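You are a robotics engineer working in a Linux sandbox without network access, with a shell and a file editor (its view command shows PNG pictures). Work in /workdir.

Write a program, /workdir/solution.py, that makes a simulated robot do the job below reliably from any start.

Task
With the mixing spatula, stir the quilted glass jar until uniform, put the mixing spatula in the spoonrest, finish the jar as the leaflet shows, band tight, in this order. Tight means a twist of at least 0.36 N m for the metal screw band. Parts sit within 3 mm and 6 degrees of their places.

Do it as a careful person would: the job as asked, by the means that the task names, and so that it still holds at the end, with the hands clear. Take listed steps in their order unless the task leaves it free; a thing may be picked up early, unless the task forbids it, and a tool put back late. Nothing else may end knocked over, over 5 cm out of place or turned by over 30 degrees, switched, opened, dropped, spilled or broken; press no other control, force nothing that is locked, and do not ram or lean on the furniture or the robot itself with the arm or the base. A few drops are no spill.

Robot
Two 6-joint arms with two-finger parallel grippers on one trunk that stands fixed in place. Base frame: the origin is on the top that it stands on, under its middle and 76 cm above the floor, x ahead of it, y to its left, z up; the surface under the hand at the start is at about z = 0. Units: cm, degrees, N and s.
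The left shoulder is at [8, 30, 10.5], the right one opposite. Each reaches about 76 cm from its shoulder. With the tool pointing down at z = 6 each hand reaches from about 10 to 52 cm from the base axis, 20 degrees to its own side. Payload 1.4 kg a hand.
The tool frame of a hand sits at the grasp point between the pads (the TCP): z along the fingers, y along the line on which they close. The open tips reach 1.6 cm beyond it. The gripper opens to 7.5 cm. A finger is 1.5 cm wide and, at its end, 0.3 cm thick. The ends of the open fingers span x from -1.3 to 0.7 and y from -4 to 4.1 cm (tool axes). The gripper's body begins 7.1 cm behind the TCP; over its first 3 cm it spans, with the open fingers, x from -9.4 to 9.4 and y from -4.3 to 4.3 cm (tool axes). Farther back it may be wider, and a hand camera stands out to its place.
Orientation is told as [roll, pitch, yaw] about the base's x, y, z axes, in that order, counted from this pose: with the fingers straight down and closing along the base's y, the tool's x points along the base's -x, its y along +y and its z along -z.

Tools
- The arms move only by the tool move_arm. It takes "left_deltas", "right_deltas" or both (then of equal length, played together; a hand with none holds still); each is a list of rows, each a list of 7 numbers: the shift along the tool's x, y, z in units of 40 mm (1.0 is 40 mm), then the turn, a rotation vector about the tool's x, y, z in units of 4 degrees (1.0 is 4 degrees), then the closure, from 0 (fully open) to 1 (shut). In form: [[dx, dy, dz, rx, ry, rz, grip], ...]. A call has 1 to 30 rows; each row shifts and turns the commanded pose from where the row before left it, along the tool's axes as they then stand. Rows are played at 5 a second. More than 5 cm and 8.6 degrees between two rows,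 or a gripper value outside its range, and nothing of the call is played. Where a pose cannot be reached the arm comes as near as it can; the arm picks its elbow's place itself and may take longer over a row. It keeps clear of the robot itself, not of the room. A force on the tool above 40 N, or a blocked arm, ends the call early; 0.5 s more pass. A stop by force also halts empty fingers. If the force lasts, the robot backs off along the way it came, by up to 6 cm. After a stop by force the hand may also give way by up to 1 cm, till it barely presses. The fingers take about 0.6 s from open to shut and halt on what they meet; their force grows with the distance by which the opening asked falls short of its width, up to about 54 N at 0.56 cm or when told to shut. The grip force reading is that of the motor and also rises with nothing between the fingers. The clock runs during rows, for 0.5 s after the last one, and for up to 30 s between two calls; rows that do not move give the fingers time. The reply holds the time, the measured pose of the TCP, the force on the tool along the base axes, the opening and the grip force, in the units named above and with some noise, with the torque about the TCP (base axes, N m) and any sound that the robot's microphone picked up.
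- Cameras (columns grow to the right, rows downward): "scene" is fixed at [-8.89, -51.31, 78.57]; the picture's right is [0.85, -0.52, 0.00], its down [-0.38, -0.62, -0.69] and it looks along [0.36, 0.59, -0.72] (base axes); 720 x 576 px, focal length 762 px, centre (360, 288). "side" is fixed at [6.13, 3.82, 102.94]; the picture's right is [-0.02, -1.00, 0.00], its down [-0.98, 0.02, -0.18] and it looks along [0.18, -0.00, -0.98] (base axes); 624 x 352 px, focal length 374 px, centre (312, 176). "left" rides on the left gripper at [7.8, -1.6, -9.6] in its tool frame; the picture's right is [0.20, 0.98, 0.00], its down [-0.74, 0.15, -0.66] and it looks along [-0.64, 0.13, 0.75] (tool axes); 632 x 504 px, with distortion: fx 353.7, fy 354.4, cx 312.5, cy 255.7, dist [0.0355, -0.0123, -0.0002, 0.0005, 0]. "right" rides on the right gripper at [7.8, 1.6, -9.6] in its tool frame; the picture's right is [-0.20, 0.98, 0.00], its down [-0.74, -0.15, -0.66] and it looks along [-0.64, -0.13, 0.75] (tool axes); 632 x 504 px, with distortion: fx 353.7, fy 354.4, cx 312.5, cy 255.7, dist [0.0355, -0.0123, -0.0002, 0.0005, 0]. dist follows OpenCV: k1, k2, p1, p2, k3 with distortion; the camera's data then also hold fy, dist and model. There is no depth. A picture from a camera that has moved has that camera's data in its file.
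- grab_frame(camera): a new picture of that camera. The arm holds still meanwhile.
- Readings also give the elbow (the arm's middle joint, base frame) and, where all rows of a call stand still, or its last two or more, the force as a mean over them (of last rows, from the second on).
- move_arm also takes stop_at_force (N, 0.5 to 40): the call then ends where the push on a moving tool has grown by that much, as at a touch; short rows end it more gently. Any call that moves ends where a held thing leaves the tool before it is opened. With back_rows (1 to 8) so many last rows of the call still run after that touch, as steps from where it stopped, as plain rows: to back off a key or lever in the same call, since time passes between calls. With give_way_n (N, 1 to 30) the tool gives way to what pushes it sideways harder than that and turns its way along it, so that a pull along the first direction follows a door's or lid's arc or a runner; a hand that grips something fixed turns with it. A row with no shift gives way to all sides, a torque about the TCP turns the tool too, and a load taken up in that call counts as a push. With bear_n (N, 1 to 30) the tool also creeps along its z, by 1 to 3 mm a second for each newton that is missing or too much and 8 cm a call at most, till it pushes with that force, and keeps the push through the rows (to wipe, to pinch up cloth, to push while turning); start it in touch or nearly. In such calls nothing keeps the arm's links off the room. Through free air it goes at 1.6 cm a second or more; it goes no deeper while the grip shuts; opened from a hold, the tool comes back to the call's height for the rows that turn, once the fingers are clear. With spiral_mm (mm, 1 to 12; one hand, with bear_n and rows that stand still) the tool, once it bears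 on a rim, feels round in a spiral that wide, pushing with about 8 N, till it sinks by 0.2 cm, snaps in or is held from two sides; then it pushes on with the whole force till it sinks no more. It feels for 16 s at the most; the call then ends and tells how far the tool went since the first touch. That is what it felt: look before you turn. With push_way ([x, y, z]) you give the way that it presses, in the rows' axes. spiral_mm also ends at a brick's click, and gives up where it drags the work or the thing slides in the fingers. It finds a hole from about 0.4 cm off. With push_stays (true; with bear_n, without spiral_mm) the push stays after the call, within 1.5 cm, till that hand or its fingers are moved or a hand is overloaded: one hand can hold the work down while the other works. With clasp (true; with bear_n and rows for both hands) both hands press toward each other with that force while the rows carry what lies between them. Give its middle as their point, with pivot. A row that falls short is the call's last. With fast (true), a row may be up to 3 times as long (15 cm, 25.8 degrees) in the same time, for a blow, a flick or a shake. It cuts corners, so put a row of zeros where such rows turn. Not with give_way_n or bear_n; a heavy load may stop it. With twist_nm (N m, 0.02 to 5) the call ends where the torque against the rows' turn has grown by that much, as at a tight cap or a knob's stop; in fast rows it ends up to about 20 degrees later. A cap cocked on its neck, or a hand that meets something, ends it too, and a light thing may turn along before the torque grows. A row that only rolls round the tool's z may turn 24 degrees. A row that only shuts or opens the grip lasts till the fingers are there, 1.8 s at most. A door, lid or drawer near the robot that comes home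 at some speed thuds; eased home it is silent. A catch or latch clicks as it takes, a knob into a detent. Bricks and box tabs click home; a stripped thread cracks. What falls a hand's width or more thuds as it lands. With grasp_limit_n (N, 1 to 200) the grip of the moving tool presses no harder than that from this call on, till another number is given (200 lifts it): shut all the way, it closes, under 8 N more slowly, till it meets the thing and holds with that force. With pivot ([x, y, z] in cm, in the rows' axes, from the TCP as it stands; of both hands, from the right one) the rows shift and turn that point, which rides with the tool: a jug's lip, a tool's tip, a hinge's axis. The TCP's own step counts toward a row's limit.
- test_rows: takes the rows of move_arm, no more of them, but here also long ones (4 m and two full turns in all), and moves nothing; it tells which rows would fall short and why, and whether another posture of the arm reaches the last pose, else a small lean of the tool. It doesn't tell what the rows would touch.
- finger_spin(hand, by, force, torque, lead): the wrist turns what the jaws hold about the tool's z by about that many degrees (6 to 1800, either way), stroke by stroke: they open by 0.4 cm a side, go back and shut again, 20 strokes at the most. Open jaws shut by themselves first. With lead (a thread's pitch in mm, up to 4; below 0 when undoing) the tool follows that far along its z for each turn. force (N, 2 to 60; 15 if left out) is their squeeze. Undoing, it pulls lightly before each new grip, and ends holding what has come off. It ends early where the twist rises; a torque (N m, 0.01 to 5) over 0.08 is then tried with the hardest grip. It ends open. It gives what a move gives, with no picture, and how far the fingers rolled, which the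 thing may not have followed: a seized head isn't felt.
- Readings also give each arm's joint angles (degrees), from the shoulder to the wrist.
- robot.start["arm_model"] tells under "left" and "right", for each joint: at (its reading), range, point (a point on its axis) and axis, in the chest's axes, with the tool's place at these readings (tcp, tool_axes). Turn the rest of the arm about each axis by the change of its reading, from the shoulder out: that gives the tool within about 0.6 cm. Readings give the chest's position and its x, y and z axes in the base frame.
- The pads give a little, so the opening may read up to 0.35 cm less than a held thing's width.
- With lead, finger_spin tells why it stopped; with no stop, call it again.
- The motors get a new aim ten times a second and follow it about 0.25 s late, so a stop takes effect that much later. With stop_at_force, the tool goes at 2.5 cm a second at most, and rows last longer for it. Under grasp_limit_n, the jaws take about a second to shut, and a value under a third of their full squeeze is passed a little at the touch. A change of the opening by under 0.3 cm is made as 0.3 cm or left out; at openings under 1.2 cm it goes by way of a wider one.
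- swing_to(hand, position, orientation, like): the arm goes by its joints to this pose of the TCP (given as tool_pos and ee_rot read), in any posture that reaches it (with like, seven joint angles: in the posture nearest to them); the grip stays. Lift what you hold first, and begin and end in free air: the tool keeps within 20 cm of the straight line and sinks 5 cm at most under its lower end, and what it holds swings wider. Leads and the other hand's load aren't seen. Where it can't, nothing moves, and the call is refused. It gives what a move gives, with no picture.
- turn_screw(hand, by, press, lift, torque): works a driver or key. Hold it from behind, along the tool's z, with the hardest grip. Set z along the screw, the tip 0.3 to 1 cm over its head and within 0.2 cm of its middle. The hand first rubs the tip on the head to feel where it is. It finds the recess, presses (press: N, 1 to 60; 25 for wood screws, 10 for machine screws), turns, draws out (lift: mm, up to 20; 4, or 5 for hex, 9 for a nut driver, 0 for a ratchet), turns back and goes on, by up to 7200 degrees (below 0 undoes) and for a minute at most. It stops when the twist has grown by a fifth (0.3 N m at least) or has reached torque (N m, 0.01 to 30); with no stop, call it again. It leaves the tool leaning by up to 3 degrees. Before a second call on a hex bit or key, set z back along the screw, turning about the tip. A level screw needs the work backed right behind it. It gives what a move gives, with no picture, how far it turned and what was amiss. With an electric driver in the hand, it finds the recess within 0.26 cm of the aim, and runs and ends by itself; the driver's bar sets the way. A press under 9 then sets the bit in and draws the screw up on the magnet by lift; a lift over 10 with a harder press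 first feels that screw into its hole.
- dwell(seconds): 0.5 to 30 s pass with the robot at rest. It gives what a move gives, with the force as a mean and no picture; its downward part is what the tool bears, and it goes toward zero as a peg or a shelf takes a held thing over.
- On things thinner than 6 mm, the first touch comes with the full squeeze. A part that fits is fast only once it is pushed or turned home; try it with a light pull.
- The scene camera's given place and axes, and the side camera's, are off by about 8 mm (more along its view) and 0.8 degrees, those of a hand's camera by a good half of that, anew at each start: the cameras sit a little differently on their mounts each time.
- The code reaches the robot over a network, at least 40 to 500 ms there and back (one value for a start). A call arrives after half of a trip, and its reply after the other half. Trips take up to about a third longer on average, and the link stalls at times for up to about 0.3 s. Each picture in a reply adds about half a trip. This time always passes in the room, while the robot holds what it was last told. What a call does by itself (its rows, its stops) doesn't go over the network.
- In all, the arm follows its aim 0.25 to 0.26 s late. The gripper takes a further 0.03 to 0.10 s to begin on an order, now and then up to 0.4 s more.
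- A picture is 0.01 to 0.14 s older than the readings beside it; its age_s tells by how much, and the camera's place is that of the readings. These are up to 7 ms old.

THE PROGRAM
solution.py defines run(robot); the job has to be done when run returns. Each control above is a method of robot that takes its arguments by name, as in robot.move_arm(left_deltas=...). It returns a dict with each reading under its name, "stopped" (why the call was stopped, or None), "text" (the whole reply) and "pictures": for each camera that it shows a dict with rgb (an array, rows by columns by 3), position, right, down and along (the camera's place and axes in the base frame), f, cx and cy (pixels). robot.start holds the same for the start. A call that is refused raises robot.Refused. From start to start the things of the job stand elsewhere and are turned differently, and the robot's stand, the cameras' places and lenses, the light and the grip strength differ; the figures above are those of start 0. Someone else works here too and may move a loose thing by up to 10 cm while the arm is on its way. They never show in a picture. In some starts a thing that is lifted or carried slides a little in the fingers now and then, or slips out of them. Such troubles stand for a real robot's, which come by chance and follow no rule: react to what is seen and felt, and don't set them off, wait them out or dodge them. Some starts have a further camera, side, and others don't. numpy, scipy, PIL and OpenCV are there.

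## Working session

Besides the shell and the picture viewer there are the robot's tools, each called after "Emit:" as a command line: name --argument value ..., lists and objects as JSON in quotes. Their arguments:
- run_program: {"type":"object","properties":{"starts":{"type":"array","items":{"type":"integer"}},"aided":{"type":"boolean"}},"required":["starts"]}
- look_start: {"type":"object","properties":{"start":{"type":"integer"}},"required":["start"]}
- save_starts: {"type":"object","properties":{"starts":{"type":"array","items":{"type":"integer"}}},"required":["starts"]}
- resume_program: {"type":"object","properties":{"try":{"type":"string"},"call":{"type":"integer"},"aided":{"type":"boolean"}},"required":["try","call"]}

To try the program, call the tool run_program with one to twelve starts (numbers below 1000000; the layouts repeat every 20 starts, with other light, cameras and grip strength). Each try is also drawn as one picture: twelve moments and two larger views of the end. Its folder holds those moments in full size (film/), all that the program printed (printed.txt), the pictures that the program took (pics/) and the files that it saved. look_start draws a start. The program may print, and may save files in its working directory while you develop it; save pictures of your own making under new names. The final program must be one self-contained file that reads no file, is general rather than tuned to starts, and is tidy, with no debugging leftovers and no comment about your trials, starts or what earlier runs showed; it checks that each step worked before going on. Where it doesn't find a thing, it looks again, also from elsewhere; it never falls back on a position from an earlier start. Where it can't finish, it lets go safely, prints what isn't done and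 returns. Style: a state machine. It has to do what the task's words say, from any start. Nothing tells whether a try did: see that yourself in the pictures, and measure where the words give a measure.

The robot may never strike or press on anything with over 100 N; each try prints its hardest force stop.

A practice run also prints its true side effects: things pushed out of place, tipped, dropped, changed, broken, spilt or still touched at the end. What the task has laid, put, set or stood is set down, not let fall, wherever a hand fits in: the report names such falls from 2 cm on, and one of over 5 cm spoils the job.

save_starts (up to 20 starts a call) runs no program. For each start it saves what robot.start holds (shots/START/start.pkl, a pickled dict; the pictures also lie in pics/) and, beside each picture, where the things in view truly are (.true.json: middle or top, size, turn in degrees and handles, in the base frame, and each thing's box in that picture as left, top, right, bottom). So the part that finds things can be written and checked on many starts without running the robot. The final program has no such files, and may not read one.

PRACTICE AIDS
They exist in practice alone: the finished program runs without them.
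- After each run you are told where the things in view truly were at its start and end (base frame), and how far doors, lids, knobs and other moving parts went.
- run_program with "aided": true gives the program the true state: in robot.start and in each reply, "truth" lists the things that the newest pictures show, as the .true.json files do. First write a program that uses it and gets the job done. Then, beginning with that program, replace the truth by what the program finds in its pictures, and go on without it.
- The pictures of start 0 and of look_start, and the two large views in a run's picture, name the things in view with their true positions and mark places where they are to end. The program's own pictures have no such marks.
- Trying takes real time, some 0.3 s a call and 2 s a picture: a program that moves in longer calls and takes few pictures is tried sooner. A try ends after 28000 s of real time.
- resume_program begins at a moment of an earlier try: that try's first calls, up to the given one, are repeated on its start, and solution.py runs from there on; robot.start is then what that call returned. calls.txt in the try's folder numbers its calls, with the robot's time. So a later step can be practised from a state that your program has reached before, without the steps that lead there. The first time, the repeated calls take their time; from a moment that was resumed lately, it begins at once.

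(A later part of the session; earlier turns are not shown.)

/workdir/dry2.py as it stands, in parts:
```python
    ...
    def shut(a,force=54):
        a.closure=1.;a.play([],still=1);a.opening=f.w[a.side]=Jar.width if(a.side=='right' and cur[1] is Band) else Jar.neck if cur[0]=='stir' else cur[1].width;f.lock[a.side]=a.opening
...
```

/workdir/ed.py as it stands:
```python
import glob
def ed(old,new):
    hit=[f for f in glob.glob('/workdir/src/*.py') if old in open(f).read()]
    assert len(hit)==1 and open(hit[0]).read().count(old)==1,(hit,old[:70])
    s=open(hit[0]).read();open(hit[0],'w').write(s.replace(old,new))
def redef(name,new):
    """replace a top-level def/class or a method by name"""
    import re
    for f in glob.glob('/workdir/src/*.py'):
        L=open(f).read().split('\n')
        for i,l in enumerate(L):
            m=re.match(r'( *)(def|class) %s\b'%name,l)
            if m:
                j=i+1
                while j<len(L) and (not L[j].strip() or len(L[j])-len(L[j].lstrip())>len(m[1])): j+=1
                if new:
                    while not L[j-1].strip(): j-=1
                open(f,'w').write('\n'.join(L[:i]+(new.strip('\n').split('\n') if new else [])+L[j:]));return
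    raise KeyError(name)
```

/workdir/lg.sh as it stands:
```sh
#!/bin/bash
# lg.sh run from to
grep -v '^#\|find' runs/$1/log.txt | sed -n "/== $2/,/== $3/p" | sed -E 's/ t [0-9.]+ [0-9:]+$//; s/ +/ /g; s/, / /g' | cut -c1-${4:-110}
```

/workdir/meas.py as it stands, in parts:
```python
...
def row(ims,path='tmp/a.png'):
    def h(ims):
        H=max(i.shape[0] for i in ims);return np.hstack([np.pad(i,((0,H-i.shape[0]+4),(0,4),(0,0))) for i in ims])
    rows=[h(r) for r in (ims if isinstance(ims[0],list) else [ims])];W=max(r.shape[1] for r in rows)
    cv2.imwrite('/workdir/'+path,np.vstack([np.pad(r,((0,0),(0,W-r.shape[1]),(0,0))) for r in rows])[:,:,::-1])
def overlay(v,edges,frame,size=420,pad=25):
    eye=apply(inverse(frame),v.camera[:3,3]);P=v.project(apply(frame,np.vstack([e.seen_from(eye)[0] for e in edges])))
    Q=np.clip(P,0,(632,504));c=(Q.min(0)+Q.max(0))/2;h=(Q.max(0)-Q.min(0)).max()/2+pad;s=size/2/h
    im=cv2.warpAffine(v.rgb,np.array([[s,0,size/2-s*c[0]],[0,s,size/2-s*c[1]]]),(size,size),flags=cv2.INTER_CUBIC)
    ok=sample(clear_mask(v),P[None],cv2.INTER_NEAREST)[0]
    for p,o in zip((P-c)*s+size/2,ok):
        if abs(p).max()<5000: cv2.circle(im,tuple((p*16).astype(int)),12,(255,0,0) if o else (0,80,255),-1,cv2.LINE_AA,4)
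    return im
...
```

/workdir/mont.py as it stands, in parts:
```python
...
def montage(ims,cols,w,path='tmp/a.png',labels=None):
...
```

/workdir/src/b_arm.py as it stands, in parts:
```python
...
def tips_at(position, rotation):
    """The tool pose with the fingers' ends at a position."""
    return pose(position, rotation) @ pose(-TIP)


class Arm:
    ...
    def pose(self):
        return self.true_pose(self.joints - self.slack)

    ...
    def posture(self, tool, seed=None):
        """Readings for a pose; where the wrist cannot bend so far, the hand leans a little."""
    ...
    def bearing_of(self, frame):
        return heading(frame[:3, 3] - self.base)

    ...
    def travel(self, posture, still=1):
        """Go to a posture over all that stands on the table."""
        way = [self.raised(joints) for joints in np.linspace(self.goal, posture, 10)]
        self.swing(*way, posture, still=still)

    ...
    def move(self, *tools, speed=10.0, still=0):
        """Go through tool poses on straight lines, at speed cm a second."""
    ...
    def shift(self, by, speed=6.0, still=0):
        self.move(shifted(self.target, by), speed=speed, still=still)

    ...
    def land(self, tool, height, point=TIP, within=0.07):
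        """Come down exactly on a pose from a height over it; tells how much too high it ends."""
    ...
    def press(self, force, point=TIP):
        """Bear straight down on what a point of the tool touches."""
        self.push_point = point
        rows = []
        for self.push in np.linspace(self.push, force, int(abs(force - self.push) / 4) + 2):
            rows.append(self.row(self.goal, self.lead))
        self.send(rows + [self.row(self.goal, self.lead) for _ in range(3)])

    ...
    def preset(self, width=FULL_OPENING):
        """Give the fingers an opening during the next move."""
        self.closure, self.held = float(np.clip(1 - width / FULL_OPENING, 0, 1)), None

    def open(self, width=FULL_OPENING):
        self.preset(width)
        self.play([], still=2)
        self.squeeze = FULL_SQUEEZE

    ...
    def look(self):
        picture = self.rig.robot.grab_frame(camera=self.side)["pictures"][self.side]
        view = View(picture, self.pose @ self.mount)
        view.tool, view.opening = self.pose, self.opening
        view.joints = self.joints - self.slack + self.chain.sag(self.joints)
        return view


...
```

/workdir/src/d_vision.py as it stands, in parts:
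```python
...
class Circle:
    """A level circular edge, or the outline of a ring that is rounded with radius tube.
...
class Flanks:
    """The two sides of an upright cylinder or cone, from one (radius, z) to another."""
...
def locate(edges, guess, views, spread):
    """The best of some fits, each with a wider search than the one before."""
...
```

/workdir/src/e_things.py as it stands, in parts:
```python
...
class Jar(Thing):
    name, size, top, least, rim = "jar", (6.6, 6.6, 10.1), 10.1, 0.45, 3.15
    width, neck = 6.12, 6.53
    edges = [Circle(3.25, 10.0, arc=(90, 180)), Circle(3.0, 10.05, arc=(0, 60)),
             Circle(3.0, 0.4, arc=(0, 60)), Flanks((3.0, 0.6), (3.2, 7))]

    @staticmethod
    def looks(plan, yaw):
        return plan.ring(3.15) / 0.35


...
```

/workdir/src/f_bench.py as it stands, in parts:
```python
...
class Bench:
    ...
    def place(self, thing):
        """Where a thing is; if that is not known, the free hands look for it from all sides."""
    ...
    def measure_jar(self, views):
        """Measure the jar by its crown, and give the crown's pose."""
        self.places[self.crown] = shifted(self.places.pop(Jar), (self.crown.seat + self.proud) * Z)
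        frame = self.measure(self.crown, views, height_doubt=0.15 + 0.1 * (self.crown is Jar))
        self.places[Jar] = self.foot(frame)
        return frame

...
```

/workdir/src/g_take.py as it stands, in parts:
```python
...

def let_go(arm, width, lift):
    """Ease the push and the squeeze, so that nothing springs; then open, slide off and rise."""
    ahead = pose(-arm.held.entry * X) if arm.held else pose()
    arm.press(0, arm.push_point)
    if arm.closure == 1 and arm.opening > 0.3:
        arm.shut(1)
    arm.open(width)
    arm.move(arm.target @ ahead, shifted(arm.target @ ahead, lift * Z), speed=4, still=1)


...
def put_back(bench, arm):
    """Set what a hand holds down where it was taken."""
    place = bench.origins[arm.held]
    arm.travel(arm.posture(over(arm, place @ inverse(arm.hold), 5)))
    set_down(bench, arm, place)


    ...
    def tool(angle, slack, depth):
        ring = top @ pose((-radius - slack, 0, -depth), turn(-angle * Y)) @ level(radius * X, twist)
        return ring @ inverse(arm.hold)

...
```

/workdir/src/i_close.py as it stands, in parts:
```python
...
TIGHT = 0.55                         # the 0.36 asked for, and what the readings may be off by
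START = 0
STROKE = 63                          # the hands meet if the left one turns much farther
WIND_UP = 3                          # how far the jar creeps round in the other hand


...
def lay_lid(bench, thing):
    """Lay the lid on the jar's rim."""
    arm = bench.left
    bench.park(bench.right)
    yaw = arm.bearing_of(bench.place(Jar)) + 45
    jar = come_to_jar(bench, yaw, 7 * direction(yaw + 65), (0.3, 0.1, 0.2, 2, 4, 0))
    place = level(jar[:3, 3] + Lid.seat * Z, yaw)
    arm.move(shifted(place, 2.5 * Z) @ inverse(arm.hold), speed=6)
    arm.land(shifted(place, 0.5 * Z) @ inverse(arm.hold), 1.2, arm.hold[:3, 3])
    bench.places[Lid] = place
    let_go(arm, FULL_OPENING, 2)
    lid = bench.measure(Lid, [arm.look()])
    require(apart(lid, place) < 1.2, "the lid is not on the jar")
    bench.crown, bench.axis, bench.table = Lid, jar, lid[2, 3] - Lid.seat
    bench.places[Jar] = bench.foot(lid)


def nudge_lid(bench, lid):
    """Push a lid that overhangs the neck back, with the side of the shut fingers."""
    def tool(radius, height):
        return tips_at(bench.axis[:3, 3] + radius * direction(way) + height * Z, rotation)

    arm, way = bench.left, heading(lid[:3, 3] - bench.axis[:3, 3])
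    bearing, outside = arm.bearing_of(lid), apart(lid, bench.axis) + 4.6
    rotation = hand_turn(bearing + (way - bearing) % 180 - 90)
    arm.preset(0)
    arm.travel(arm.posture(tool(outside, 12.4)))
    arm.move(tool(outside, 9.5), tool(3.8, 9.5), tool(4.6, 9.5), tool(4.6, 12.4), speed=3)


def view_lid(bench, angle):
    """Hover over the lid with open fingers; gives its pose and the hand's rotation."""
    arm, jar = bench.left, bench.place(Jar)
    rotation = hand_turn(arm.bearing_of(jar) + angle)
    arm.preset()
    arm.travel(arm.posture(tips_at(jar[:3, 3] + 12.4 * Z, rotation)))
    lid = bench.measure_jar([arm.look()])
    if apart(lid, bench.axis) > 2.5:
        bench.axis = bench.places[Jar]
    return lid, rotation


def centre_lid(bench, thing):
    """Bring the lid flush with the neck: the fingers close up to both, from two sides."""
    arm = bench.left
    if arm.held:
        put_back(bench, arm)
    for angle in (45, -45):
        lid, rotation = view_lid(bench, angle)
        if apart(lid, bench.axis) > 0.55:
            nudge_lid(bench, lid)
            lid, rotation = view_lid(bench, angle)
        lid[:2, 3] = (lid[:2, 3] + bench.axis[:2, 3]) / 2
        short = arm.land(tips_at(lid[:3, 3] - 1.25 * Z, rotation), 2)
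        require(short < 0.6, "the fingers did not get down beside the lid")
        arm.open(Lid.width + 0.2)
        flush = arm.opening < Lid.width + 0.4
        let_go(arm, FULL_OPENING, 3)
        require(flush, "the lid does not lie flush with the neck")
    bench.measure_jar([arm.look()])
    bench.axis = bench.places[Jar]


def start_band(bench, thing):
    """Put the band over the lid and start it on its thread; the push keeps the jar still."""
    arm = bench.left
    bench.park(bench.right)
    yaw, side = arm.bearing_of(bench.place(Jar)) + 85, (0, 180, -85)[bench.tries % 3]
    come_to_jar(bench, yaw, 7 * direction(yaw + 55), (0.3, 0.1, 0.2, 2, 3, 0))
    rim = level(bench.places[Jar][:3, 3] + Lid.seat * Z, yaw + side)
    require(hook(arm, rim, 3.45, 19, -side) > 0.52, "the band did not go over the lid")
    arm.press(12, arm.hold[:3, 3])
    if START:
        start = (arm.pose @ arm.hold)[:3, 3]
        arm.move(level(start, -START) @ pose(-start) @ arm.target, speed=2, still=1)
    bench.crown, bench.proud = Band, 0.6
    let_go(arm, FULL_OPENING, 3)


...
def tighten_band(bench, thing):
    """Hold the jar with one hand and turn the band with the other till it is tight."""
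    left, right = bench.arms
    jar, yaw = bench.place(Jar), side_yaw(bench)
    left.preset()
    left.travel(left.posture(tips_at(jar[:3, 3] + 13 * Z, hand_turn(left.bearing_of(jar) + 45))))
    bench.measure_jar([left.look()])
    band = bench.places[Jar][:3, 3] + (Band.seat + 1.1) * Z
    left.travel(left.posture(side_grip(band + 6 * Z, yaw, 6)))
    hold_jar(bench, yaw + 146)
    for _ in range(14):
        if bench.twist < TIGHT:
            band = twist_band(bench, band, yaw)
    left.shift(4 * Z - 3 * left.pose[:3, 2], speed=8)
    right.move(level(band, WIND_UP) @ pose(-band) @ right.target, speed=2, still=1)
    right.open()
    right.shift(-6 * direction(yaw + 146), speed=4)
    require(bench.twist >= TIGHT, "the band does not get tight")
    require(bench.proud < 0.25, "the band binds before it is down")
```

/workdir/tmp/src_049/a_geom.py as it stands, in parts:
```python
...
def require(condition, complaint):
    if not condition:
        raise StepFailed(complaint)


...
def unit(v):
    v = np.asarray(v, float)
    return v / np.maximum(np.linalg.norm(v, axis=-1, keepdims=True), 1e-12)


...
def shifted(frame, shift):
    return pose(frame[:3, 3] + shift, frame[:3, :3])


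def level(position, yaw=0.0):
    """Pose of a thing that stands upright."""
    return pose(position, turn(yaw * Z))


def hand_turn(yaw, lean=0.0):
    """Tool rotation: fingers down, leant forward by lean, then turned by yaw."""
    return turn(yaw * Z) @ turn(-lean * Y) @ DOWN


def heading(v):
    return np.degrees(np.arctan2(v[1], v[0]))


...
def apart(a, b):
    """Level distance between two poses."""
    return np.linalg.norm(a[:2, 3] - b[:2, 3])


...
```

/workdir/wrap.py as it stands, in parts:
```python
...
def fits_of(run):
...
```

```bash
cd /workdir; cat src/d_vision.py | sed -n 1,175p; python -c "
from wrap import *
fits,V=fits_of('058_start19')
montage([V[n].rgb for n in (81,84,92,100,114,137)],3,500)
"
```

```text
# ---------------------------------------------------------------- measuring by edges

def clear_mask(view):
    """The part of a hand camera's picture that its own hand leaves free."""
    mask = np.zeros(view.grey.shape, np.uint8)
    mask[2:420, 2:-2] = 1
    for side in (-1, 1):
        corners = (FINGER + Y * view.opening / 2) * (1, side, 1)
        hull = cv2.convexHull(view.project(apply(view.tool, corners)).round().astype(np.int32))
        cv2.fillPoly(mask, [hull], 0)
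        cv2.polylines(mask, [hull], True, 0, 7)
    return mask


def sample(image, pixels, method=cv2.INTER_LINEAR):
    return cv2.remap(image, pixels.astype(np.float32), None, method)


class Circle:
    """A level circular edge, or the outline of a ring that is rounded with radius tube.

    arc limits it to a range of angles from the viewer's side.
    """

    def __init__(self, radius, z, y=0.0, arc=(0, 180), tube=0.0):
        self.radius, self.centre, self.arc, self.tube = radius, np.array([0, y, z]), arc, tube

    def seen_from(self, eye):
        angles = np.linspace(-180, 180, int(14 + 18 * self.radius), endpoint=False)
        angles = angles[(np.abs(angles) >= self.arc[0]) & (np.abs(angles) <= self.arc[1])]
        angles = np.radians(angles + heading(eye - self.centre))
        outward = np.c_[np.cos(angles), np.sin(angles), 0 * angles]
        points, tangents = self.centre + self.radius * outward, np.cross(Z, outward)
        return points + self.tube * unit(np.cross(tangents, eye - points)), tangents


class Flanks:
    """The two sides of an upright cylinder or cone, from one (radius, z) to another."""

    def __init__(self, low, high, y=0.0):
        self.low, self.high, self.foot = np.array(low), np.array(high), Y * y

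    def seen_from(self, eye):
        eye = eye - self.foot
        slope = (self.high - self.low)[0] / (self.high - self.low)[1]
        radii, heights = np.linspace(self.low, self.high, int(3 + 4 * (self.high - self.low)[1])).T
        cosine = (radii + slope * (eye[2] - heights)) / np.hypot(*eye[:2])
        angles = np.arccos(np.clip(cosine, -1, 1))
        angles = np.r_[angles, -angles] + np.radians(heading(eye))
        outward = np.c_[np.cos(angles), np.sin(angles), 0 * angles]
        points = self.foot + outward * np.tile(radii, 2)[:, None] + np.outer(np.tile(heights, 2), Z)
        return points, unit(Z + slope * outward)


class Outline:
    """A chain of straight edges."""

    def __init__(self, corners):
        points, tangents = [], []
        for a, b in zip(np.array(corners, float), np.array(corners[1:], float)):
            count = int(3 * np.linalg.norm(b - a)) + 2
            points += list(np.linspace(a, b, 2 * count + 1)[1::2])
            tangents += [unit(b - a)] * count
        self.points, self.tangents = np.array(points), np.array(tangents)

    def seen_from(self, eye):
        return self.points, self.tangents


def edge_strips(edges, frame, view, offsets):
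    """Edge strength across each visible edge point, and how a change of pose moves the point."""
    eye = apply(inverse(frame), view.camera[:3, 3])
    points, tangents = (np.vstack(part) for part in zip(*(edge.seen_from(eye) for edge in edges)))
    pixels = view.project(apply(frame, points))
    along = unit(view.project(apply(frame, points + 0.01 * tangents)) - pixels)
    across = along[:, ::-1] * (1, -1)
    motions = [np.broadcast_to(axis, points.shape) for axis in (X, Y, Z)]
    motions += [np.radians(np.cross(axis, points)) for axis in (X, Y, Z)]
    slopes = np.array([((view.project(apply(frame, points + 0.01 * motion)) - pixels) * across).sum(1)
                       for motion in motions]).T / 0.01
    grid = pixels[:, None] + across[:, None] * offsets[:, None]
    image = cv2.GaussianBlur(np.log(view.rgb + np.float32(25)), (0, 0), 0.7)
    colours = np.mean([sample(image, grid + k * along[:, None]) for k in (-1.5, 0, 1.5)], 0)
    change = ndimage.gaussian_filter1d(colours, 1, axis=1, order=1) / (offsets[1] - offsets[0])
    lightness = change.mean(2, keepdims=True)
    strength = np.sqrt(lightness[..., 0] ** 2 + 4 * ((change - lightness) ** 2).sum(2))
    clear = sample(clear_mask(view), grid, cv2.INTER_NEAREST)
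    visible = clear[:, len(offsets) // 2] > 0
    return (strength * clear)[visible], slopes[visible]


def fit_edges(edges, guess, views, spread, seed=0):
    """The pose near guess at which a thing's edges lie on those in the pictures.

    spread is the doubt about its shifts and turns in its own axes. Also gives
    the share of its visible edge that was found.
    """
    spread, offsets = np.array(spread, float), np.arange(-40, 40.1, 0.5)
    random = np.random.default_rng(seed)
    frame, moved, share = guess, np.zeros(6), 0.0
    for width in (1.0, 0.2, 0.0):
        strips = [edge_strips(edges, frame, view, offsets) for view in views]
        strength, slopes = (np.vstack(part) for part in zip(*strips))
        if len(slopes) < 12:
            return guess, 0.0
        slopes = slopes * spread
        before, here, after = strength[:, :-2], strength[:, 1:-1], strength[:, 2:]
        peaks = (here > before) * (here >= after) * here ** 2 / (here ** 2 + 0.025 ** 2)
        places = offsets[1:-1] + 0.25 * (after - before) / np.maximum(2 * here - before - after, 1e-9)
        places = np.where(peaks > 0, places, 1e3)
        step = best_alignment(peaks, slopes, moved, width, random) if width else np.zeros(6)
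        rows = np.arange(len(slopes))
        for tolerance in (2, 1.5, 1, 1, 0.8, 0.8):
            votes = peaks * np.exp(-0.5 * ((places - (slopes @ step)[:, None]) / tolerance) ** 2)
            nearest, weight = places[rows, votes.argmax(1)], votes.max(1)
            step = np.linalg.solve(slopes.T * weight @ slopes + 2 * np.eye(6),
                                   slopes.T @ (weight * nearest) - 2 * moved)
        frame = frame @ pose((step * spread)[:3], turn((step * spread)[3:]))
        moved, share = moved + step, weight.mean()
    return frame, share


def locate(edges, guess, views, spread):
    """The best of some fits, each with a wider search than the one before."""
    frame, share = fit_edges(edges, guess, views, spread)
    for seed, wider in enumerate((1.5, 2.2), 1):
        if share < 0.7:
            other = fit_edges(edges, guess, views, np.multiply(spread, (wider, wider, 1, 1, 1, 1)), seed)
            if other[1] > share + 0.04:
                frame, share = other
    return frame, share


def best_alignment(peaks, slopes, moved, width, random):
    """Random search, from coarse to fine, for the step that puts most points on edges."""
    rows = np.unique(np.linspace(0, len(slopes) - 1, 260).astype(int))
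    steps = width * random.normal(size=(4000, 6))
    scale = 1 / np.maximum(np.sqrt((slopes ** 2).mean(0)), 1e-6)
    for blur in (2.5, 1.8, 1.3, 1.0, 0.8):
        kernel = -0.5 * (np.arange(-12, 13) / 2 / blur) ** 2
        field = np.exp(ndimage.grey_dilation(np.log(peaks[rows] + 1e-6), structure=kernel[None]))
        columns = (2 * steps @ slopes[rows].T + field.shape[1] / 2).astype(int)
        scores = field[np.arange(len(rows)), columns.clip(0, field.shape[1] - 1)].mean(1)
        scores -= 0.003 * ((steps + moved) ** 2).sum(1)
        best = steps[np.argsort(-scores)[:60]]
        noise = random.normal(size=(1500, 6)) * np.minimum(0.7 * blur * scale, 0.4)
        steps = np.vstack([best, np.repeat(best, 25, 0) + noise])
    return best[0]


# ---------------------------------------------------------------- finding things

PLAN_SCALE = 5                                       # pixels to the cm
PLAN = np.stack(np.meshgrid(np.arange(-4, 58, 1 / PLAN_SCALE), np.arange(-38, 46, 1 / PLAN_SCALE),
                            [0.0], indexing="ij"), -1)[:, :, 0]


class Plan:
    """All views laid onto one level plane, where only what lies at that height is sharp."""

    def __init__(self, views, z):
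        points = PLAN + z * Z
        total = np.zeros(PLAN.shape[:2] + (6,), np.float32)
        for view in views:
            pixels = view.project(points)
            image = cv2.GaussianBlur(np.log(view.rgb + np.float32(25)), (0, 0), 1)
            mask = clear_mask(view)
            colour = sample(image - np.median(image[::4, ::4][mask[::4, ::4] > 0], 0), pixels)
            way = view.camera[:3, 3] - points
            weight = cv2.erode(sample(mask, pixels, cv2.INTER_NEAREST), np.ones((3, 3), np.uint8))
            weight = weight * np.clip(30 * way[..., 2] / (way ** 2).sum(2) - 0.15, 0, 1)
            gx, gy = (cv2.Sobel(colour, cv2.CV_32F, *order) / 8 for order in ((0, 1), (1, 0)))
            power = (gx * gx + gy * gy).mean(2) + 0.05 ** 2
            layers = np.dstack([colour, (gx * gx - gy * gy).mean(2) / power,
                                (2 * gx * gy).mean(2) / power, np.ones_like(power)])
```

View /workdir/tmp/a.png

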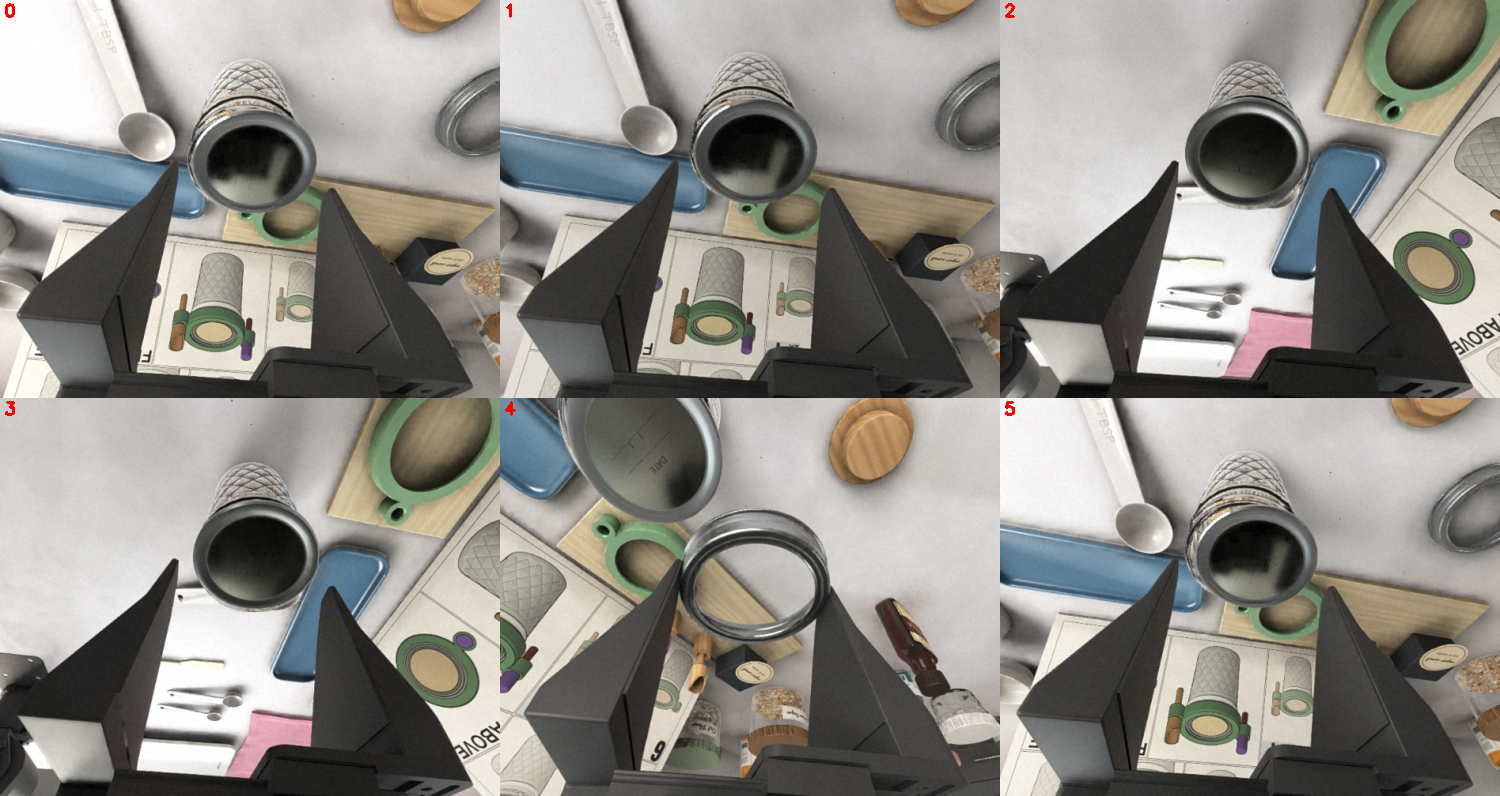

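```bash
cd /workdir && cat > tmp/body.py <<'E'
from wrap import *
import re
E=[];
for s in (15,16,17,19,20,21,22,23,24,26,5,14):
    run='058_start%d'%s;fits,V=fits_of(run);jar=None;row=[]
    for k,f in enumerate(fits):
        if f['name']=='jar' and f['by']!='find': jar=np.array(f['truth']['centre'])
        if f['name']=='lid' and f['by']=='measure' and f['F'][2,3]>8:
            v=V[f['views'][0]]
            if v.opening<7.4 or v.n>160: continue
            g=shifted(f['F'],-Lid.seat*Z);B,q=locate(Jar.edges[2:],g,[v],(.35,.35,.05,0,0,0))
            t=np.array(f['truth']['centre'])-jar;t[2]=0;d=g[:3,3]-B[:3,3];d[2]=0
            R=v.tool[:3,:3].T;e=R@(d-t);E.append((*e[:2],q));row.append('%.1f:%.2f,%.2f q%.0f'%((R@t)[1],e[1],e[0],100*q))
    print(s,' | '.join(row),flush=True)
E=np.array(E);print(E.mean(0),E.std(0))
E
PYTHONPATH=. python tmp/body.py; for s in 15 20 22 26; do echo "-- $s"; ./lg.sh 058_start$s 'lay the lid' 'take the band' | grep 'open\|land\|!!\|~' | sed -E 's/ 10.2\]/]/; s/\(([0-9.]+),\) [0-9.]+/\1/' | tr '\n' ';'; echo; done
```

```text
-- 15
 land 80 [-0.08 0.09 0.22]; ~ 83 lid [30.2 4.7] y-116 t0; open 83 7.5 [30.2 4.7]; ~ 90 lid [30.8 4.9] y-117 t0; land 95 [ 0.06 -0.06 0.14]; open 96 6.82 [30.8 5.0]; open 98 7.5 [30.8 5.0]; land 105 [-0.01 -0.1 0.04]; open 106 6.82 [31.0 5.0]; open 108 7.5 [31.0 5.0];
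-- 20
 land 81 [ 0.01 -0.01 0.56]; ~ 84 lid [31.5 4.1 10.3] y-2 t1; open 84 7.5 [31.5 4.1 10.3]; ~ 91 lid [31.2 4.9] y-2 t0; land 96 [0.05 0. 0.09]; open 97 6.82 [31.1 5.0]; open 99 7.5 [31.1 5.0]; land 105 [-0.02 0.07 -0.04]; open 106 6.82 [31.1 5.0]; open 108 7.5 [31.1 5.0];
-- 22
 land 80 [-0.14 -0.03 0.04]; ~ 83 lid [31.4 5.8] y7 t0; open 83 7.5 [31.4 5.8]; ~ 95 jar [31.1 4.9 5.2] y-90 t3; ~ 95 lid [31.2 5.2 10.4] y8 t3; land 95 [-0.04 -0.34 0.99];!! centre the lid 95 the fingers did not get down beside the lid; ~ 98 jar [31.1 5.1 5.1] y-90 t0; ~ 98 lid [31.1 5.2] y8 t0; land 104 [-0.07 0.06 0.03]; open 105 6.82 [31.1 5.3]; open 107 7.5 [31.1 5.3]; land 113 [0.03 0.07 0.13]; open 114 6.82 [31.1 5.3]; open 116 7.5 [31.1 5.3];
-- 26
 land 77 [-0.09 0.07 0.06]; ~ 80 lid [30.8 5.7 10.3] y-81 t2; open 80 7.5 [30.8 5.7 10.3]; ~ 81 jar [31.1 5. 5.1] y-93 t0; ~ 81 lid [30.9 6.] y-84 t0; ~ 87 lid [30.9 5.3] y-84 t0; land 92 [-0.03 0.02 -0.18]; open 93 6.82 [31.0 5.2]; open 95 7.5 [30.9 5.2]; land 101 [0.07 0.03 0.02]; open 102 6.82 [31.1 5.2]; open 104 7.5 [31.1 5.2];Traceback (most recent call last):
  File "/workdir/tmp/body.py", line 1, in <module>
    from wrap import *
  File "/workdir/wrap.py", line 2, in <module>
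    from meas import *
  File "/workdir/meas.py", line 1, in <module>
    from dev import *
  File "/workdir/dev.py", line 5, in <module>
    for f in sorted(glob.glob('/workdir/src/*.py')): exec(compile(open(f).read(),f,'exec'),core.__dict__)
                                                     ~~~~^^^^^^^^^^^^^^^^^^^^^^^^^^^^^^^^^^^^^^^^^^^^^^^^
  File "/workdir/src/a_geom.py", line 7, in <module>
    import cv2
ModuleNotFoundError: No module named 'cv2'
```

```bash
cd /workdir && echo $PYTHONPATH; python - < tmp/body.py
```

```text
15 -0.4:-0.04,0.21 q51 | -0.4:-0.16,0.14 q48 | -0.2:-0.21,0.10 q54 | -0.3:0.13,0.29 q54 | -0.1:0.09,0.31 q61
16 0.0:-0.03,0.21 q47 | 0.0:-0.07,0.44 q47 | -0.3:0.18,0.72 q45 | -0.1:0.20,0.67 q49 | 0.2:-0.33,0.78 q46 | 0.0:-0.36,0.16 q47 | 0.0:-0.00,0.33 q49
17 -0.3:-0.17,0.35 q57 | -0.3:0.29,0.23 q59 | 0.1:-0.03,0.14 q56 | -0.2:0.21,0.41 q56
19 0.4:-0.38,0.21 q61 | 0.4:-0.49,0.17 q66 | -0.3:0.23,-0.14 q60 | -0.1:0.08,-0.02 q61 | 0.7:-0.47,0.40 q62 | 0.5:-0.31,0.11 q60 | 0.7:-0.25,0.42 q52
20 -1.0:-0.11,0.18 q48 | -1.0:-0.04,0.24 q48 | -0.2:-0.06,0.31 q53 | -0.0:0.12,0.35 q57 | -0.0:0.11,0.41 q57
21 -0.4:0.22,0.19 q62 | -0.4:0.35,0.19 q62 | -0.2:-0.12,0.45 q62 | -0.1:0.01,0.35 q64
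22 0.7:-0.10,0.41 q49 | 0.7:-0.44,0.95 q46 | 0.6:-0.36,0.70 q47 | 0.1:-0.15,0.62 q49 | -0.0:-0.23,0.30 q45 | 0.0:-0.17,0.17 q43
23 -0.0:0.06,0.32 q61 | -0.0:-0.24,0.30 q61 | -0.1:-0.02,0.35 q58 | -0.1:0.12,-0.05 q66
24 -0.0:-0.09,0.42 q55 | -0.0:0.17,0.18 q57 | -0.2:-0.02,0.33 q54 | -0.1:-0.11,0.32 q52
26 0.9:-0.12,0.09 q57 | 0.9:-0.12,0.11 q57 | 0.2:-0.19,0.09 q63 | -0.2:0.04,0.20 q59 | 0.0:-0.04,0.40 q53
5 0.1:-0.23,0.23 q52 | 0.1:-0.23,0.27 q52 | -0.3:-0.15,0.41 q52 | -0.1:0.19,0.66 q50
14 -0.2:-0.27,0.15 q59 | -0.2:-0.04,0.40 q55 | -0.1:0.02,0.54 q57 | -0.1:-0.05,0.13 q61
[ 0.31 -0.07  0.55] [0.2  0.19 0.06]
```

```bash
cd /workdir; grep ' hook' runs/057_start16/log.txt; python -c "
from wrap import *
ims=[]
for run,k in (('057_start21',32),('058_start16',24),('058_start19',24)):
    fits,V=fits_of(run);f=fits[k];ims.append(overlay(V[f['views'][0]],f['edges'],f['F'],500))
montage(ims,3,500)
"
```

```text
   hook 208 -0.29
```

View /workdir/tmp/a.png

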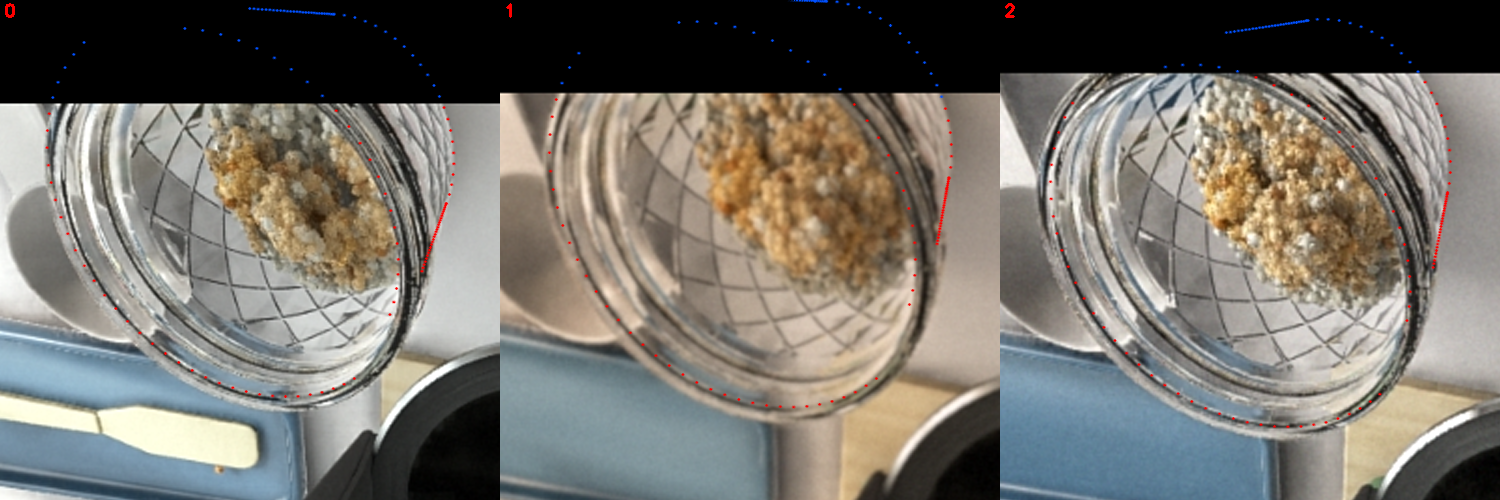

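```bash
cd /workdir; cat > tmp/rim.py <<'E'
from wrap import *
D=[]
for run in sorted(glob.glob('runs/05[678]_*')):
    fits,V=fits_of(run[5:])
    ks=[k for k,f in enumerate(fits[:-2]) if f['name']=='lid' and f['by']=='measure_held' and fits[k+1]['name']=='jar' and fits[k+2]['name']=='lid']
    if not ks: continue
    h,j,l,l2=fits[ks[0]:ks[0]+4]
    off=np.mean([f['F'][:3,3]-f['truth']['centre'] for f in (h,l,l2)],0)
    D.append((V[j['views'][0]],j['guess'],np.array(j['truth']['centre'])+off-(0,0,5.2)))
print(len(D))
foot=[Circle(3.0,0.4,arc=(0,60)),Flanks((3.0,0.6),(3.2,7))]
M={'old':Jar.edges,
'a':[Circle(3.25,10.0,arc=(90,180)),Circle(3.0,10.05)]+foot,
'b':[Circle(3.13,9.98,arc=(80,180),tube=.13),Circle(3.0,10.05,arc=(100,180)),Circle(3.13,9.98,arc=(0,70),tube=-.13)]+foot,
'c':[Circle(3.13,9.98,arc=(80,180),tube=.13),Circle(2.97,10.0,arc=(100,180)),Circle(3.1,9.98,arc=(0,70),tube=-.13)]+foot,
'd':[Circle(3.25,10.0,arc=(80,180)),Circle(2.95,10.05)]+foot,
}
for n,m in M.items():
    E=[]
    for v,g,t in D:
        F,q=locate(m,g,[v],(.35,.35,.25,0,0,0));E.append((*(F[:3,3]-t),q))
    E=np.array(E);print(n,E.mean(0),E.std(0),np.linalg.norm(E[:,:2],axis=1).max().round(2),E[:,3].min().round(2),flush=True)
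E
python tmp/rim.py
```

```text
30
old [-0.13 -0.06 -0.19  0.67] [0.1  0.08 0.18 0.06] 0.36 0.56
a [-0.03 -0.07  0.07  0.65] [0.1  0.09 0.18 0.05] 0.26 0.53
b [-0.07 -0.04  0.16  0.69] [0.08 0.07 0.12 0.06] 0.25 0.56
c [-0.06 -0.08 -0.04  0.64] [0.14 0.13 0.29 0.05] 0.61 0.52
d [-0.05 -0.07  0.15  0.65] [0.13 0.13 0.23 0.05] 0.53 0.55
```

```bash
cd /workdir && cat > /tmp/e2.py <<'E'
from ed import *
ed('''    edges = [Circle(3.25, 10.0, arc=(90, 180)), Circle(3.0, 10.05, arc=(0, 60)),
             Circle(3.0, 0.4, arc=(0, 60)), Flanks((3.0, 0.6), (3.2, 7))]''','''    edges = [Circle(3.13, 10.05, arc=(80, 180), tube=0.13), Circle(3.0, 10.12, arc=(100, 180)),
             Circle(3.13, 10.05, arc=(0, 70), tube=-0.13),
             Circle(3.0, 0.4, arc=(0, 60)), Flanks((3.0, 0.6), (3.2, 7))]''')
redef('let_go','''def let_go(arm, width, lift):
    """Ease the push and the squeeze, so that nothing springs; then open and rise."""
    arm.press(0, arm.push_point)
    if arm.closure == 1 and arm.opening > 0.3:
        arm.shut(1)
    arm.open(width)
    arm.shift(lift * Z, speed=4, still=1)
''')
redef('nudge_lid','''def nudge_lid(bench, offset):
    """Push a lid that overhangs the neck back, with the side of the shut fingers."""
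    def tool(radius, height):
        return tips_at(bench.axis + radius * unit(offset) + height * Z, rotation)

    arm, outside = bench.left, np.linalg.norm(offset) + 4.6
    bearing = arm.bearing_of(pose(bench.axis))
    rotation = hand_turn(bearing + (heading(offset) - bearing) % 180 - 90)
    arm.preset(0)
    arm.travel(arm.posture(tool(outside, 12.4)))
    arm.move(tool(outside, 9.5), tool(3.6, 9.5), tool(4.6, 9.5), tool(4.6, 12.4), speed=3)
''')
redef('view_lid','''def lid_offset(bench, rotation):
    """Hover over the lid with open fingers, and see how far it lies off the jar's axis."""
    arm, jar = bench.left, bench.place(Jar)
    arm.preset()
    arm.travel(arm.posture(tips_at(jar[:3, 3] + 12.4 * Z, rotation)))
    bench.measure_jar([arm.look()])
    if apart(bench.places[Jar], pose(bench.axis)) > 1.6:
        bench.axis = bench.places[Jar][:3, 3]
    return bench.places[Jar][:3, 3] - bench.axis
''')
redef('centre_lid','''def centre_lid(bench, thing):
    """Bring the lid flush with the neck: the fingers close up to both, from two sides."""
    arm, leeway = bench.left, 0.28 + 0.07 * bench.tries
    if arm.held:
        put_back(bench, arm)
    for angle in (45, -45):
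        rotation = hand_turn(arm.bearing_of(bench.place(Jar)) + angle)
        offset = lid_offset(bench, rotation)
        if abs(offset @ rotation[:, 1]) > 0.35:
            nudge_lid(bench, offset)
            offset = lid_offset(bench, rotation)
        short = arm.land(tips_at(bench.axis + offset / 2 + (Lid.seat - 1.15) * Z, rotation), 1.9)
        require(short < 0.55, "the fingers did not get down beside the lid")
        arm.open(Lid.width + 0.2)
        let_go(arm, FULL_OPENING, 3)
        require(abs(lid_offset(bench, rotation) @ rotation[:, 1]) < leeway, "the lid has slid aside")
''')
ed('''    if START:
        start = (arm.pose @ arm.hold)[:3, 3]
        arm.move(level(start, -START) @ pose(-start) @ arm.target, speed=2, still=1)
''','')
ed('START = 0\n','')
ed('''WIND_UP = 3                          # how far the jar creeps round in the other hand
''','')
ed('''    right.move(level(band, WIND_UP) @ pose(-band) @ right.target, speed=2, still=1)
''','')
ed('''Put the band over the lid and start it on its thread; the push keeps the jar still.''','''Put the band over the lid and press it onto the start of its thread.''')
ed('''> 0.52, "the band did''','''> 0.28, "the band did''')
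ed('''    bench.crown, bench.axis, bench.table = Lid, jar, lid[2, 3] - Lid.seat
    bench.places[Jar] = bench.foot(lid)
''','''    bench.crown, bench.table = Lid, lid[2, 3] - Lid.seat
    bench.places[Jar], bench.axis = bench.foot(lid), bench.foot(jar)[:3, 3]
''')
E
python /tmp/e2.py; cat > tmp/rim2.py <<'E'
from wrap import *
for by,nv in (('measure',2),('find',0)):
  E=[]
  for run in sorted(glob.glob('runs/05[67]_*')):
    fits,V=fits_of(run[5:])
    ks=[k for k,f in enumerate(fits[:-2]) if f['name']=='lid' and f['by']=='measure_held' and fits[k+1]['name']=='jar' and fits[k+2]['name']=='lid']
    if not ks: continue
    h,j,l,l2=fits[ks[0]:ks[0]+4]
    off=np.mean([f['F'][:3,3]-f['truth']['centre'] for f in (h,l,l2)],0)
    f=max([f for f in fits[:ks[0]] if f['name']=='jar' and f['by']==by and (not nv or len(f['views'])==nv)],key=lambda f:f['q'])
    t=np.array(f['truth']['centre'])+off-(0,0,5.2)
    F,q=(locate if nv else fit_edges)(Jar.edges,f['guess'],[V[n] for n in f['views']],f['spread']);E.append((*(f['F'][:3,3]-t),f['q'],*(F[:3,3]-t),q))
  E=np.array(E);print(by,len(E),E.mean(0),E.std(0),E.min(0)[[3,7]],flush=True)
E
python tmp/rim2.py; sed -n 175,280p src/d_vision.py
```

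```text
measure 18 [-0.26 -0.02  0.16  0.61 -0.23 -0.03  0.11  0.61] [0.11 0.1  0.13 0.04 0.12 0.09 0.09 0.04] [0.5  0.52]
find 18 [-0.18 -0.07  0.03  0.51 -0.18 -0.06  0.07  0.53] [0.09 0.06 0.16 0.03 0.09 0.06 0.1  0.03] [0.44 0.45]
                                (2 * gx * gy).mean(2) / power, np.ones_like(power)])
            total += weight[..., None] * layers
        layers = total / (total[..., 5:] + 0.3)
        red, green, blue, self.straight, self.slanted, _ = layers.transpose(2, 0, 1)
        self.light, self.warm = (red + green + blue) / 3, red - blue
        self.green = green - np.maximum(red, blue)
        self.yellow = np.minimum(red, green) - blue
        self.purple = np.minimum(red, blue) - green + (blue - red) / 4

    def ring(self, radius):
        """How well each point is the centre of a circular edge."""
        x, y = stamp_axes(radius + 1)
        weight = np.exp(-0.5 * ((np.hypot(x, y) - radius) / 0.12) ** 2)
        weight /= weight.sum() * (x * x + y * y + 1e-9)
        return np.maximum(0, stamped(self.straight, weight * (x * x - y * y))
                          + stamped(self.slanted, weight * 2 * x * y))


def stamp_axes(reach, yaw=0.0):
    steps = np.arange(-int(reach * PLAN_SCALE), int(reach * PLAN_SCALE) + 1) / PLAN_SCALE
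    x, y = np.meshgrid(steps, steps, indexing="ij")
    c, s, _ = direction(yaw)
    return c * x + s * y, c * y - s * x


def stamped(layer, stamp):
    return cv2.filter2D(np.float32(layer), -1, np.float32(stamp), borderType=cv2.BORDER_CONSTANT)


def around(layer, inner, outer):
    """Mean of a layer between two distances from each point."""
    distance = np.hypot(*stamp_axes(outer))
    inside = (distance >= inner) & (distance <= outer)
    return stamped(layer, inside / inside.sum())


def patch(layer, yaw, xs, ys):
    """Mean of a layer over a turned rectangle that goes with each point."""
    x, y = stamp_axes(np.hypot(np.abs(xs).max(), np.abs(ys).max()), yaw)
    inside = (x >= xs[0]) & (x <= xs[1]) & (y >= ys[0]) & (y <= ys[1])
    return stamped(layer, inside / inside.sum())


def degree(layer, full):
    return np.clip(layer / full, 0, 1)


class Survey:
    """Views of the table from many sides, in which things can be found."""

    def __init__(self, views):
        self.views, self.plans = views, {}

    def plan(self, z):
        z = round(2 * z) / 2
        if z not in self.plans:
            self.plans[z] = Plan(self.views, z)
        return self.plans[z]

    def views_of(self, point, count=8):
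        """The nearest views that show a point."""
        def distance(view):
            clear = sample(clear_mask(view), view.project([[point]]), cv2.INTER_NEAREST).item()
            return np.linalg.norm(view.camera[:3, 3] - point) + 100 * (1 - clear)

        return sorted(self.views, key=distance)[:count]

    def find(self, thing, seated=False):
        """The likeliest pose of a thing, loose or seated on the jar, or None."""
        guesses = []
        for z, yaw in [(thing.seat, 0)] if seated else itertools.product(thing.heights, thing.yaws):
            plan = self.plan(z + thing.top)
            likeness = plan.ring(thing.rim) / 0.35 if seated else thing.looks(plan, yaw)
            likeness = likeness * (PLAN[..., 0] < 51)
            place = PLAN.reshape(-1, 3)[likeness.argmax()] + z * Z
            guesses.append((likeness.max(), level(place, yaw)))
        found, best = None, 0.12
        for likeness, guess in sorted(guesses, key=lambda guess: -guess[0])[:3]:
            views = self.views_of(guess[:3, 3] + thing.top * Z)
            spread = (0.35, 0.35, 0.25, 0, 0, 4 * (len(thing.yaws) > 1))
            frame, share = fit_edges(thing.edges, guess, views, spread)
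            if likeness * share > best:
                found, best = frame, likeness * share
        return found

    def covered(self):
        """Points of the table that no view shows bare."""
        seen, bare = np.zeros((2,) + PLAN.shape[:2], int)
        for view in self.views:
            pixels = view.project(PLAN)
            clear = sample(clear_mask(view), pixels, cv2.INTER_NEAREST) > 0
            colour = sample(cv2.GaussianBlur(np.log(view.rgb + np.float32(25)), (0, 0), 1), pixels)
            colour -= np.median(colour[clear & (PLAN[..., 0] < 40)], 0)
            light = colour.mean(2)
            even = ndimage.morphological_gradient(light, 5) < 0.1
            seen += clear
            bare += clear & even & (np.abs(light) < 0.35) & (colour.std(2) < 0.03)
        cover = ndimage.binary_opening((seen > 0) & (bare == 0), np.ones((7, 7)))
        return PLAN[::PLAN_SCALE, ::PLAN_SCALE][cover[::PLAN_SCALE, ::PLAN_SCALE]]
```

```bash
cd /workdir && ./lg.sh 057_start15 'take the label' 'xx' 150 | head -40
```

```text
== take the label call 276
 fit 46 label ['l283'] [42.45 30.81 3.35] y1 t0 q0.86 d0.09 T [43.4 30.4 3.9] 
 ~ 284 label [43.4 30.4 4.2] y-90 t0
 one_sided 285 0.03
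 ~ 286 label [43.2 30.6 4.8] y-86 t34
 feel 287 (array([-0.15 -0.07 -0.89]) array([ 0.57 0.81 25.96]))
 ~ 288 label [42.8 30.4 13.2] y-85 t44
 fit 47 ? _label ['l291'] [41.95 30.58 11.99] y0 t3 q0.56 d0.41 T None 
 fit 48 ? _label ['l291'] [41.91 30.64 12.07] y0 t6 q0.52 d0.39 T None 
 fit 49 ? _label ['l291'] [42.3 30.7 12.54] y0 t41 q0.88 d0.29 T None 
 fit 50 ? _label ['l291'] [42.15 30.76 12.6 ] y0 t41 q0.88 d0.14 T None 
 fit 51 ? _label ['l291'] [42. 30.81 12.66] y1 t41 q0.88 d0.04 T None 
 fit 52 ? _label ['l291'] [41.92 30.83 12.69] y-0 t41 q0.89 d0.13 T None 
== stick the label on call 291
 fit 53 band ['r295'] [24.91 8.82 8.77] y0 t0 q0.68 d0.45 T [25.2 8.6 9.9] 6
!! stick the label on 297 the left arm stopped: stopped in row 11 (left hand): the held thing left the tool; the commanded pose is now the measured on
== take the label call 302
== stick the label on call 302
 fit 54 band ['r305'] [24.59 8.99 8.42] y0 t0 q0.66 d0.39 T [25.2 8.6 9.9] 6
 fit 55 band ['r308'] [24.83 8.83 8.78] y0 t0 q0.68 d0.37 T [25.2 8.6 9.9] 6
 fit 56 band ['l307'] [25.05 8.77 8.53] y0 t0 q0.62 d0.23 T [25.2 8.6 9.9] 6
 fit 57 label _label ['l307'] [24.03 8.92 11.16] y-34 t82 q0.53 d0.23 T [41.1 20.6 0.9] 180
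 fit 58 label _label ['l307'] [24.24 9.02 11.45] y-6 t51 q0.27 d0.16 T [41.1 20.6 0.9] 180
 fit 59 label _label ['l307'] [25.57 9.17 11.32] y-1 t14 q0.60 d1.14 T [41.1 20.6 0.9] 180
 fit 60 label _label ['l307'] [25.42 9.35 11.54] y0 t13 q0.59 d0.99 T [41.1 20.6 0.9] 180
 fit 61 label _label ['l307'] [24.96 9.5 11.86] y2 t10 q0.56 d0.67 T [41.1 20.6 0.9] 180
 fit 62 label _label ['l307'] [24.89 9.56 11.96] y2 t10 q0.59 d0.71 T [41.1 20.6 0.9] 180
!! stick the label on 308 the label is not in the hand
 ~ 309 label [41.1 20.6 0.9] y-82 t180
== take the label call 313
 fit 63 label ['l320'] [43.42 31.28 4.29] y1 t0 q0.26 d1.43 T [41.1 20.6 0.9] 180
!! take the label 320 the label is no longer where it was
== take the label call 324
!! take the label 388 the label is nowhere to be seen
== take the label call 392
!! take the label 456 the label is nowhere to be seen
== take the label call 460
!! take the label 524 the label is nowhere to be seen
end call 530 t 1011.0 07:31:16 support [np.int64(2448) np.int64(2292)]
```

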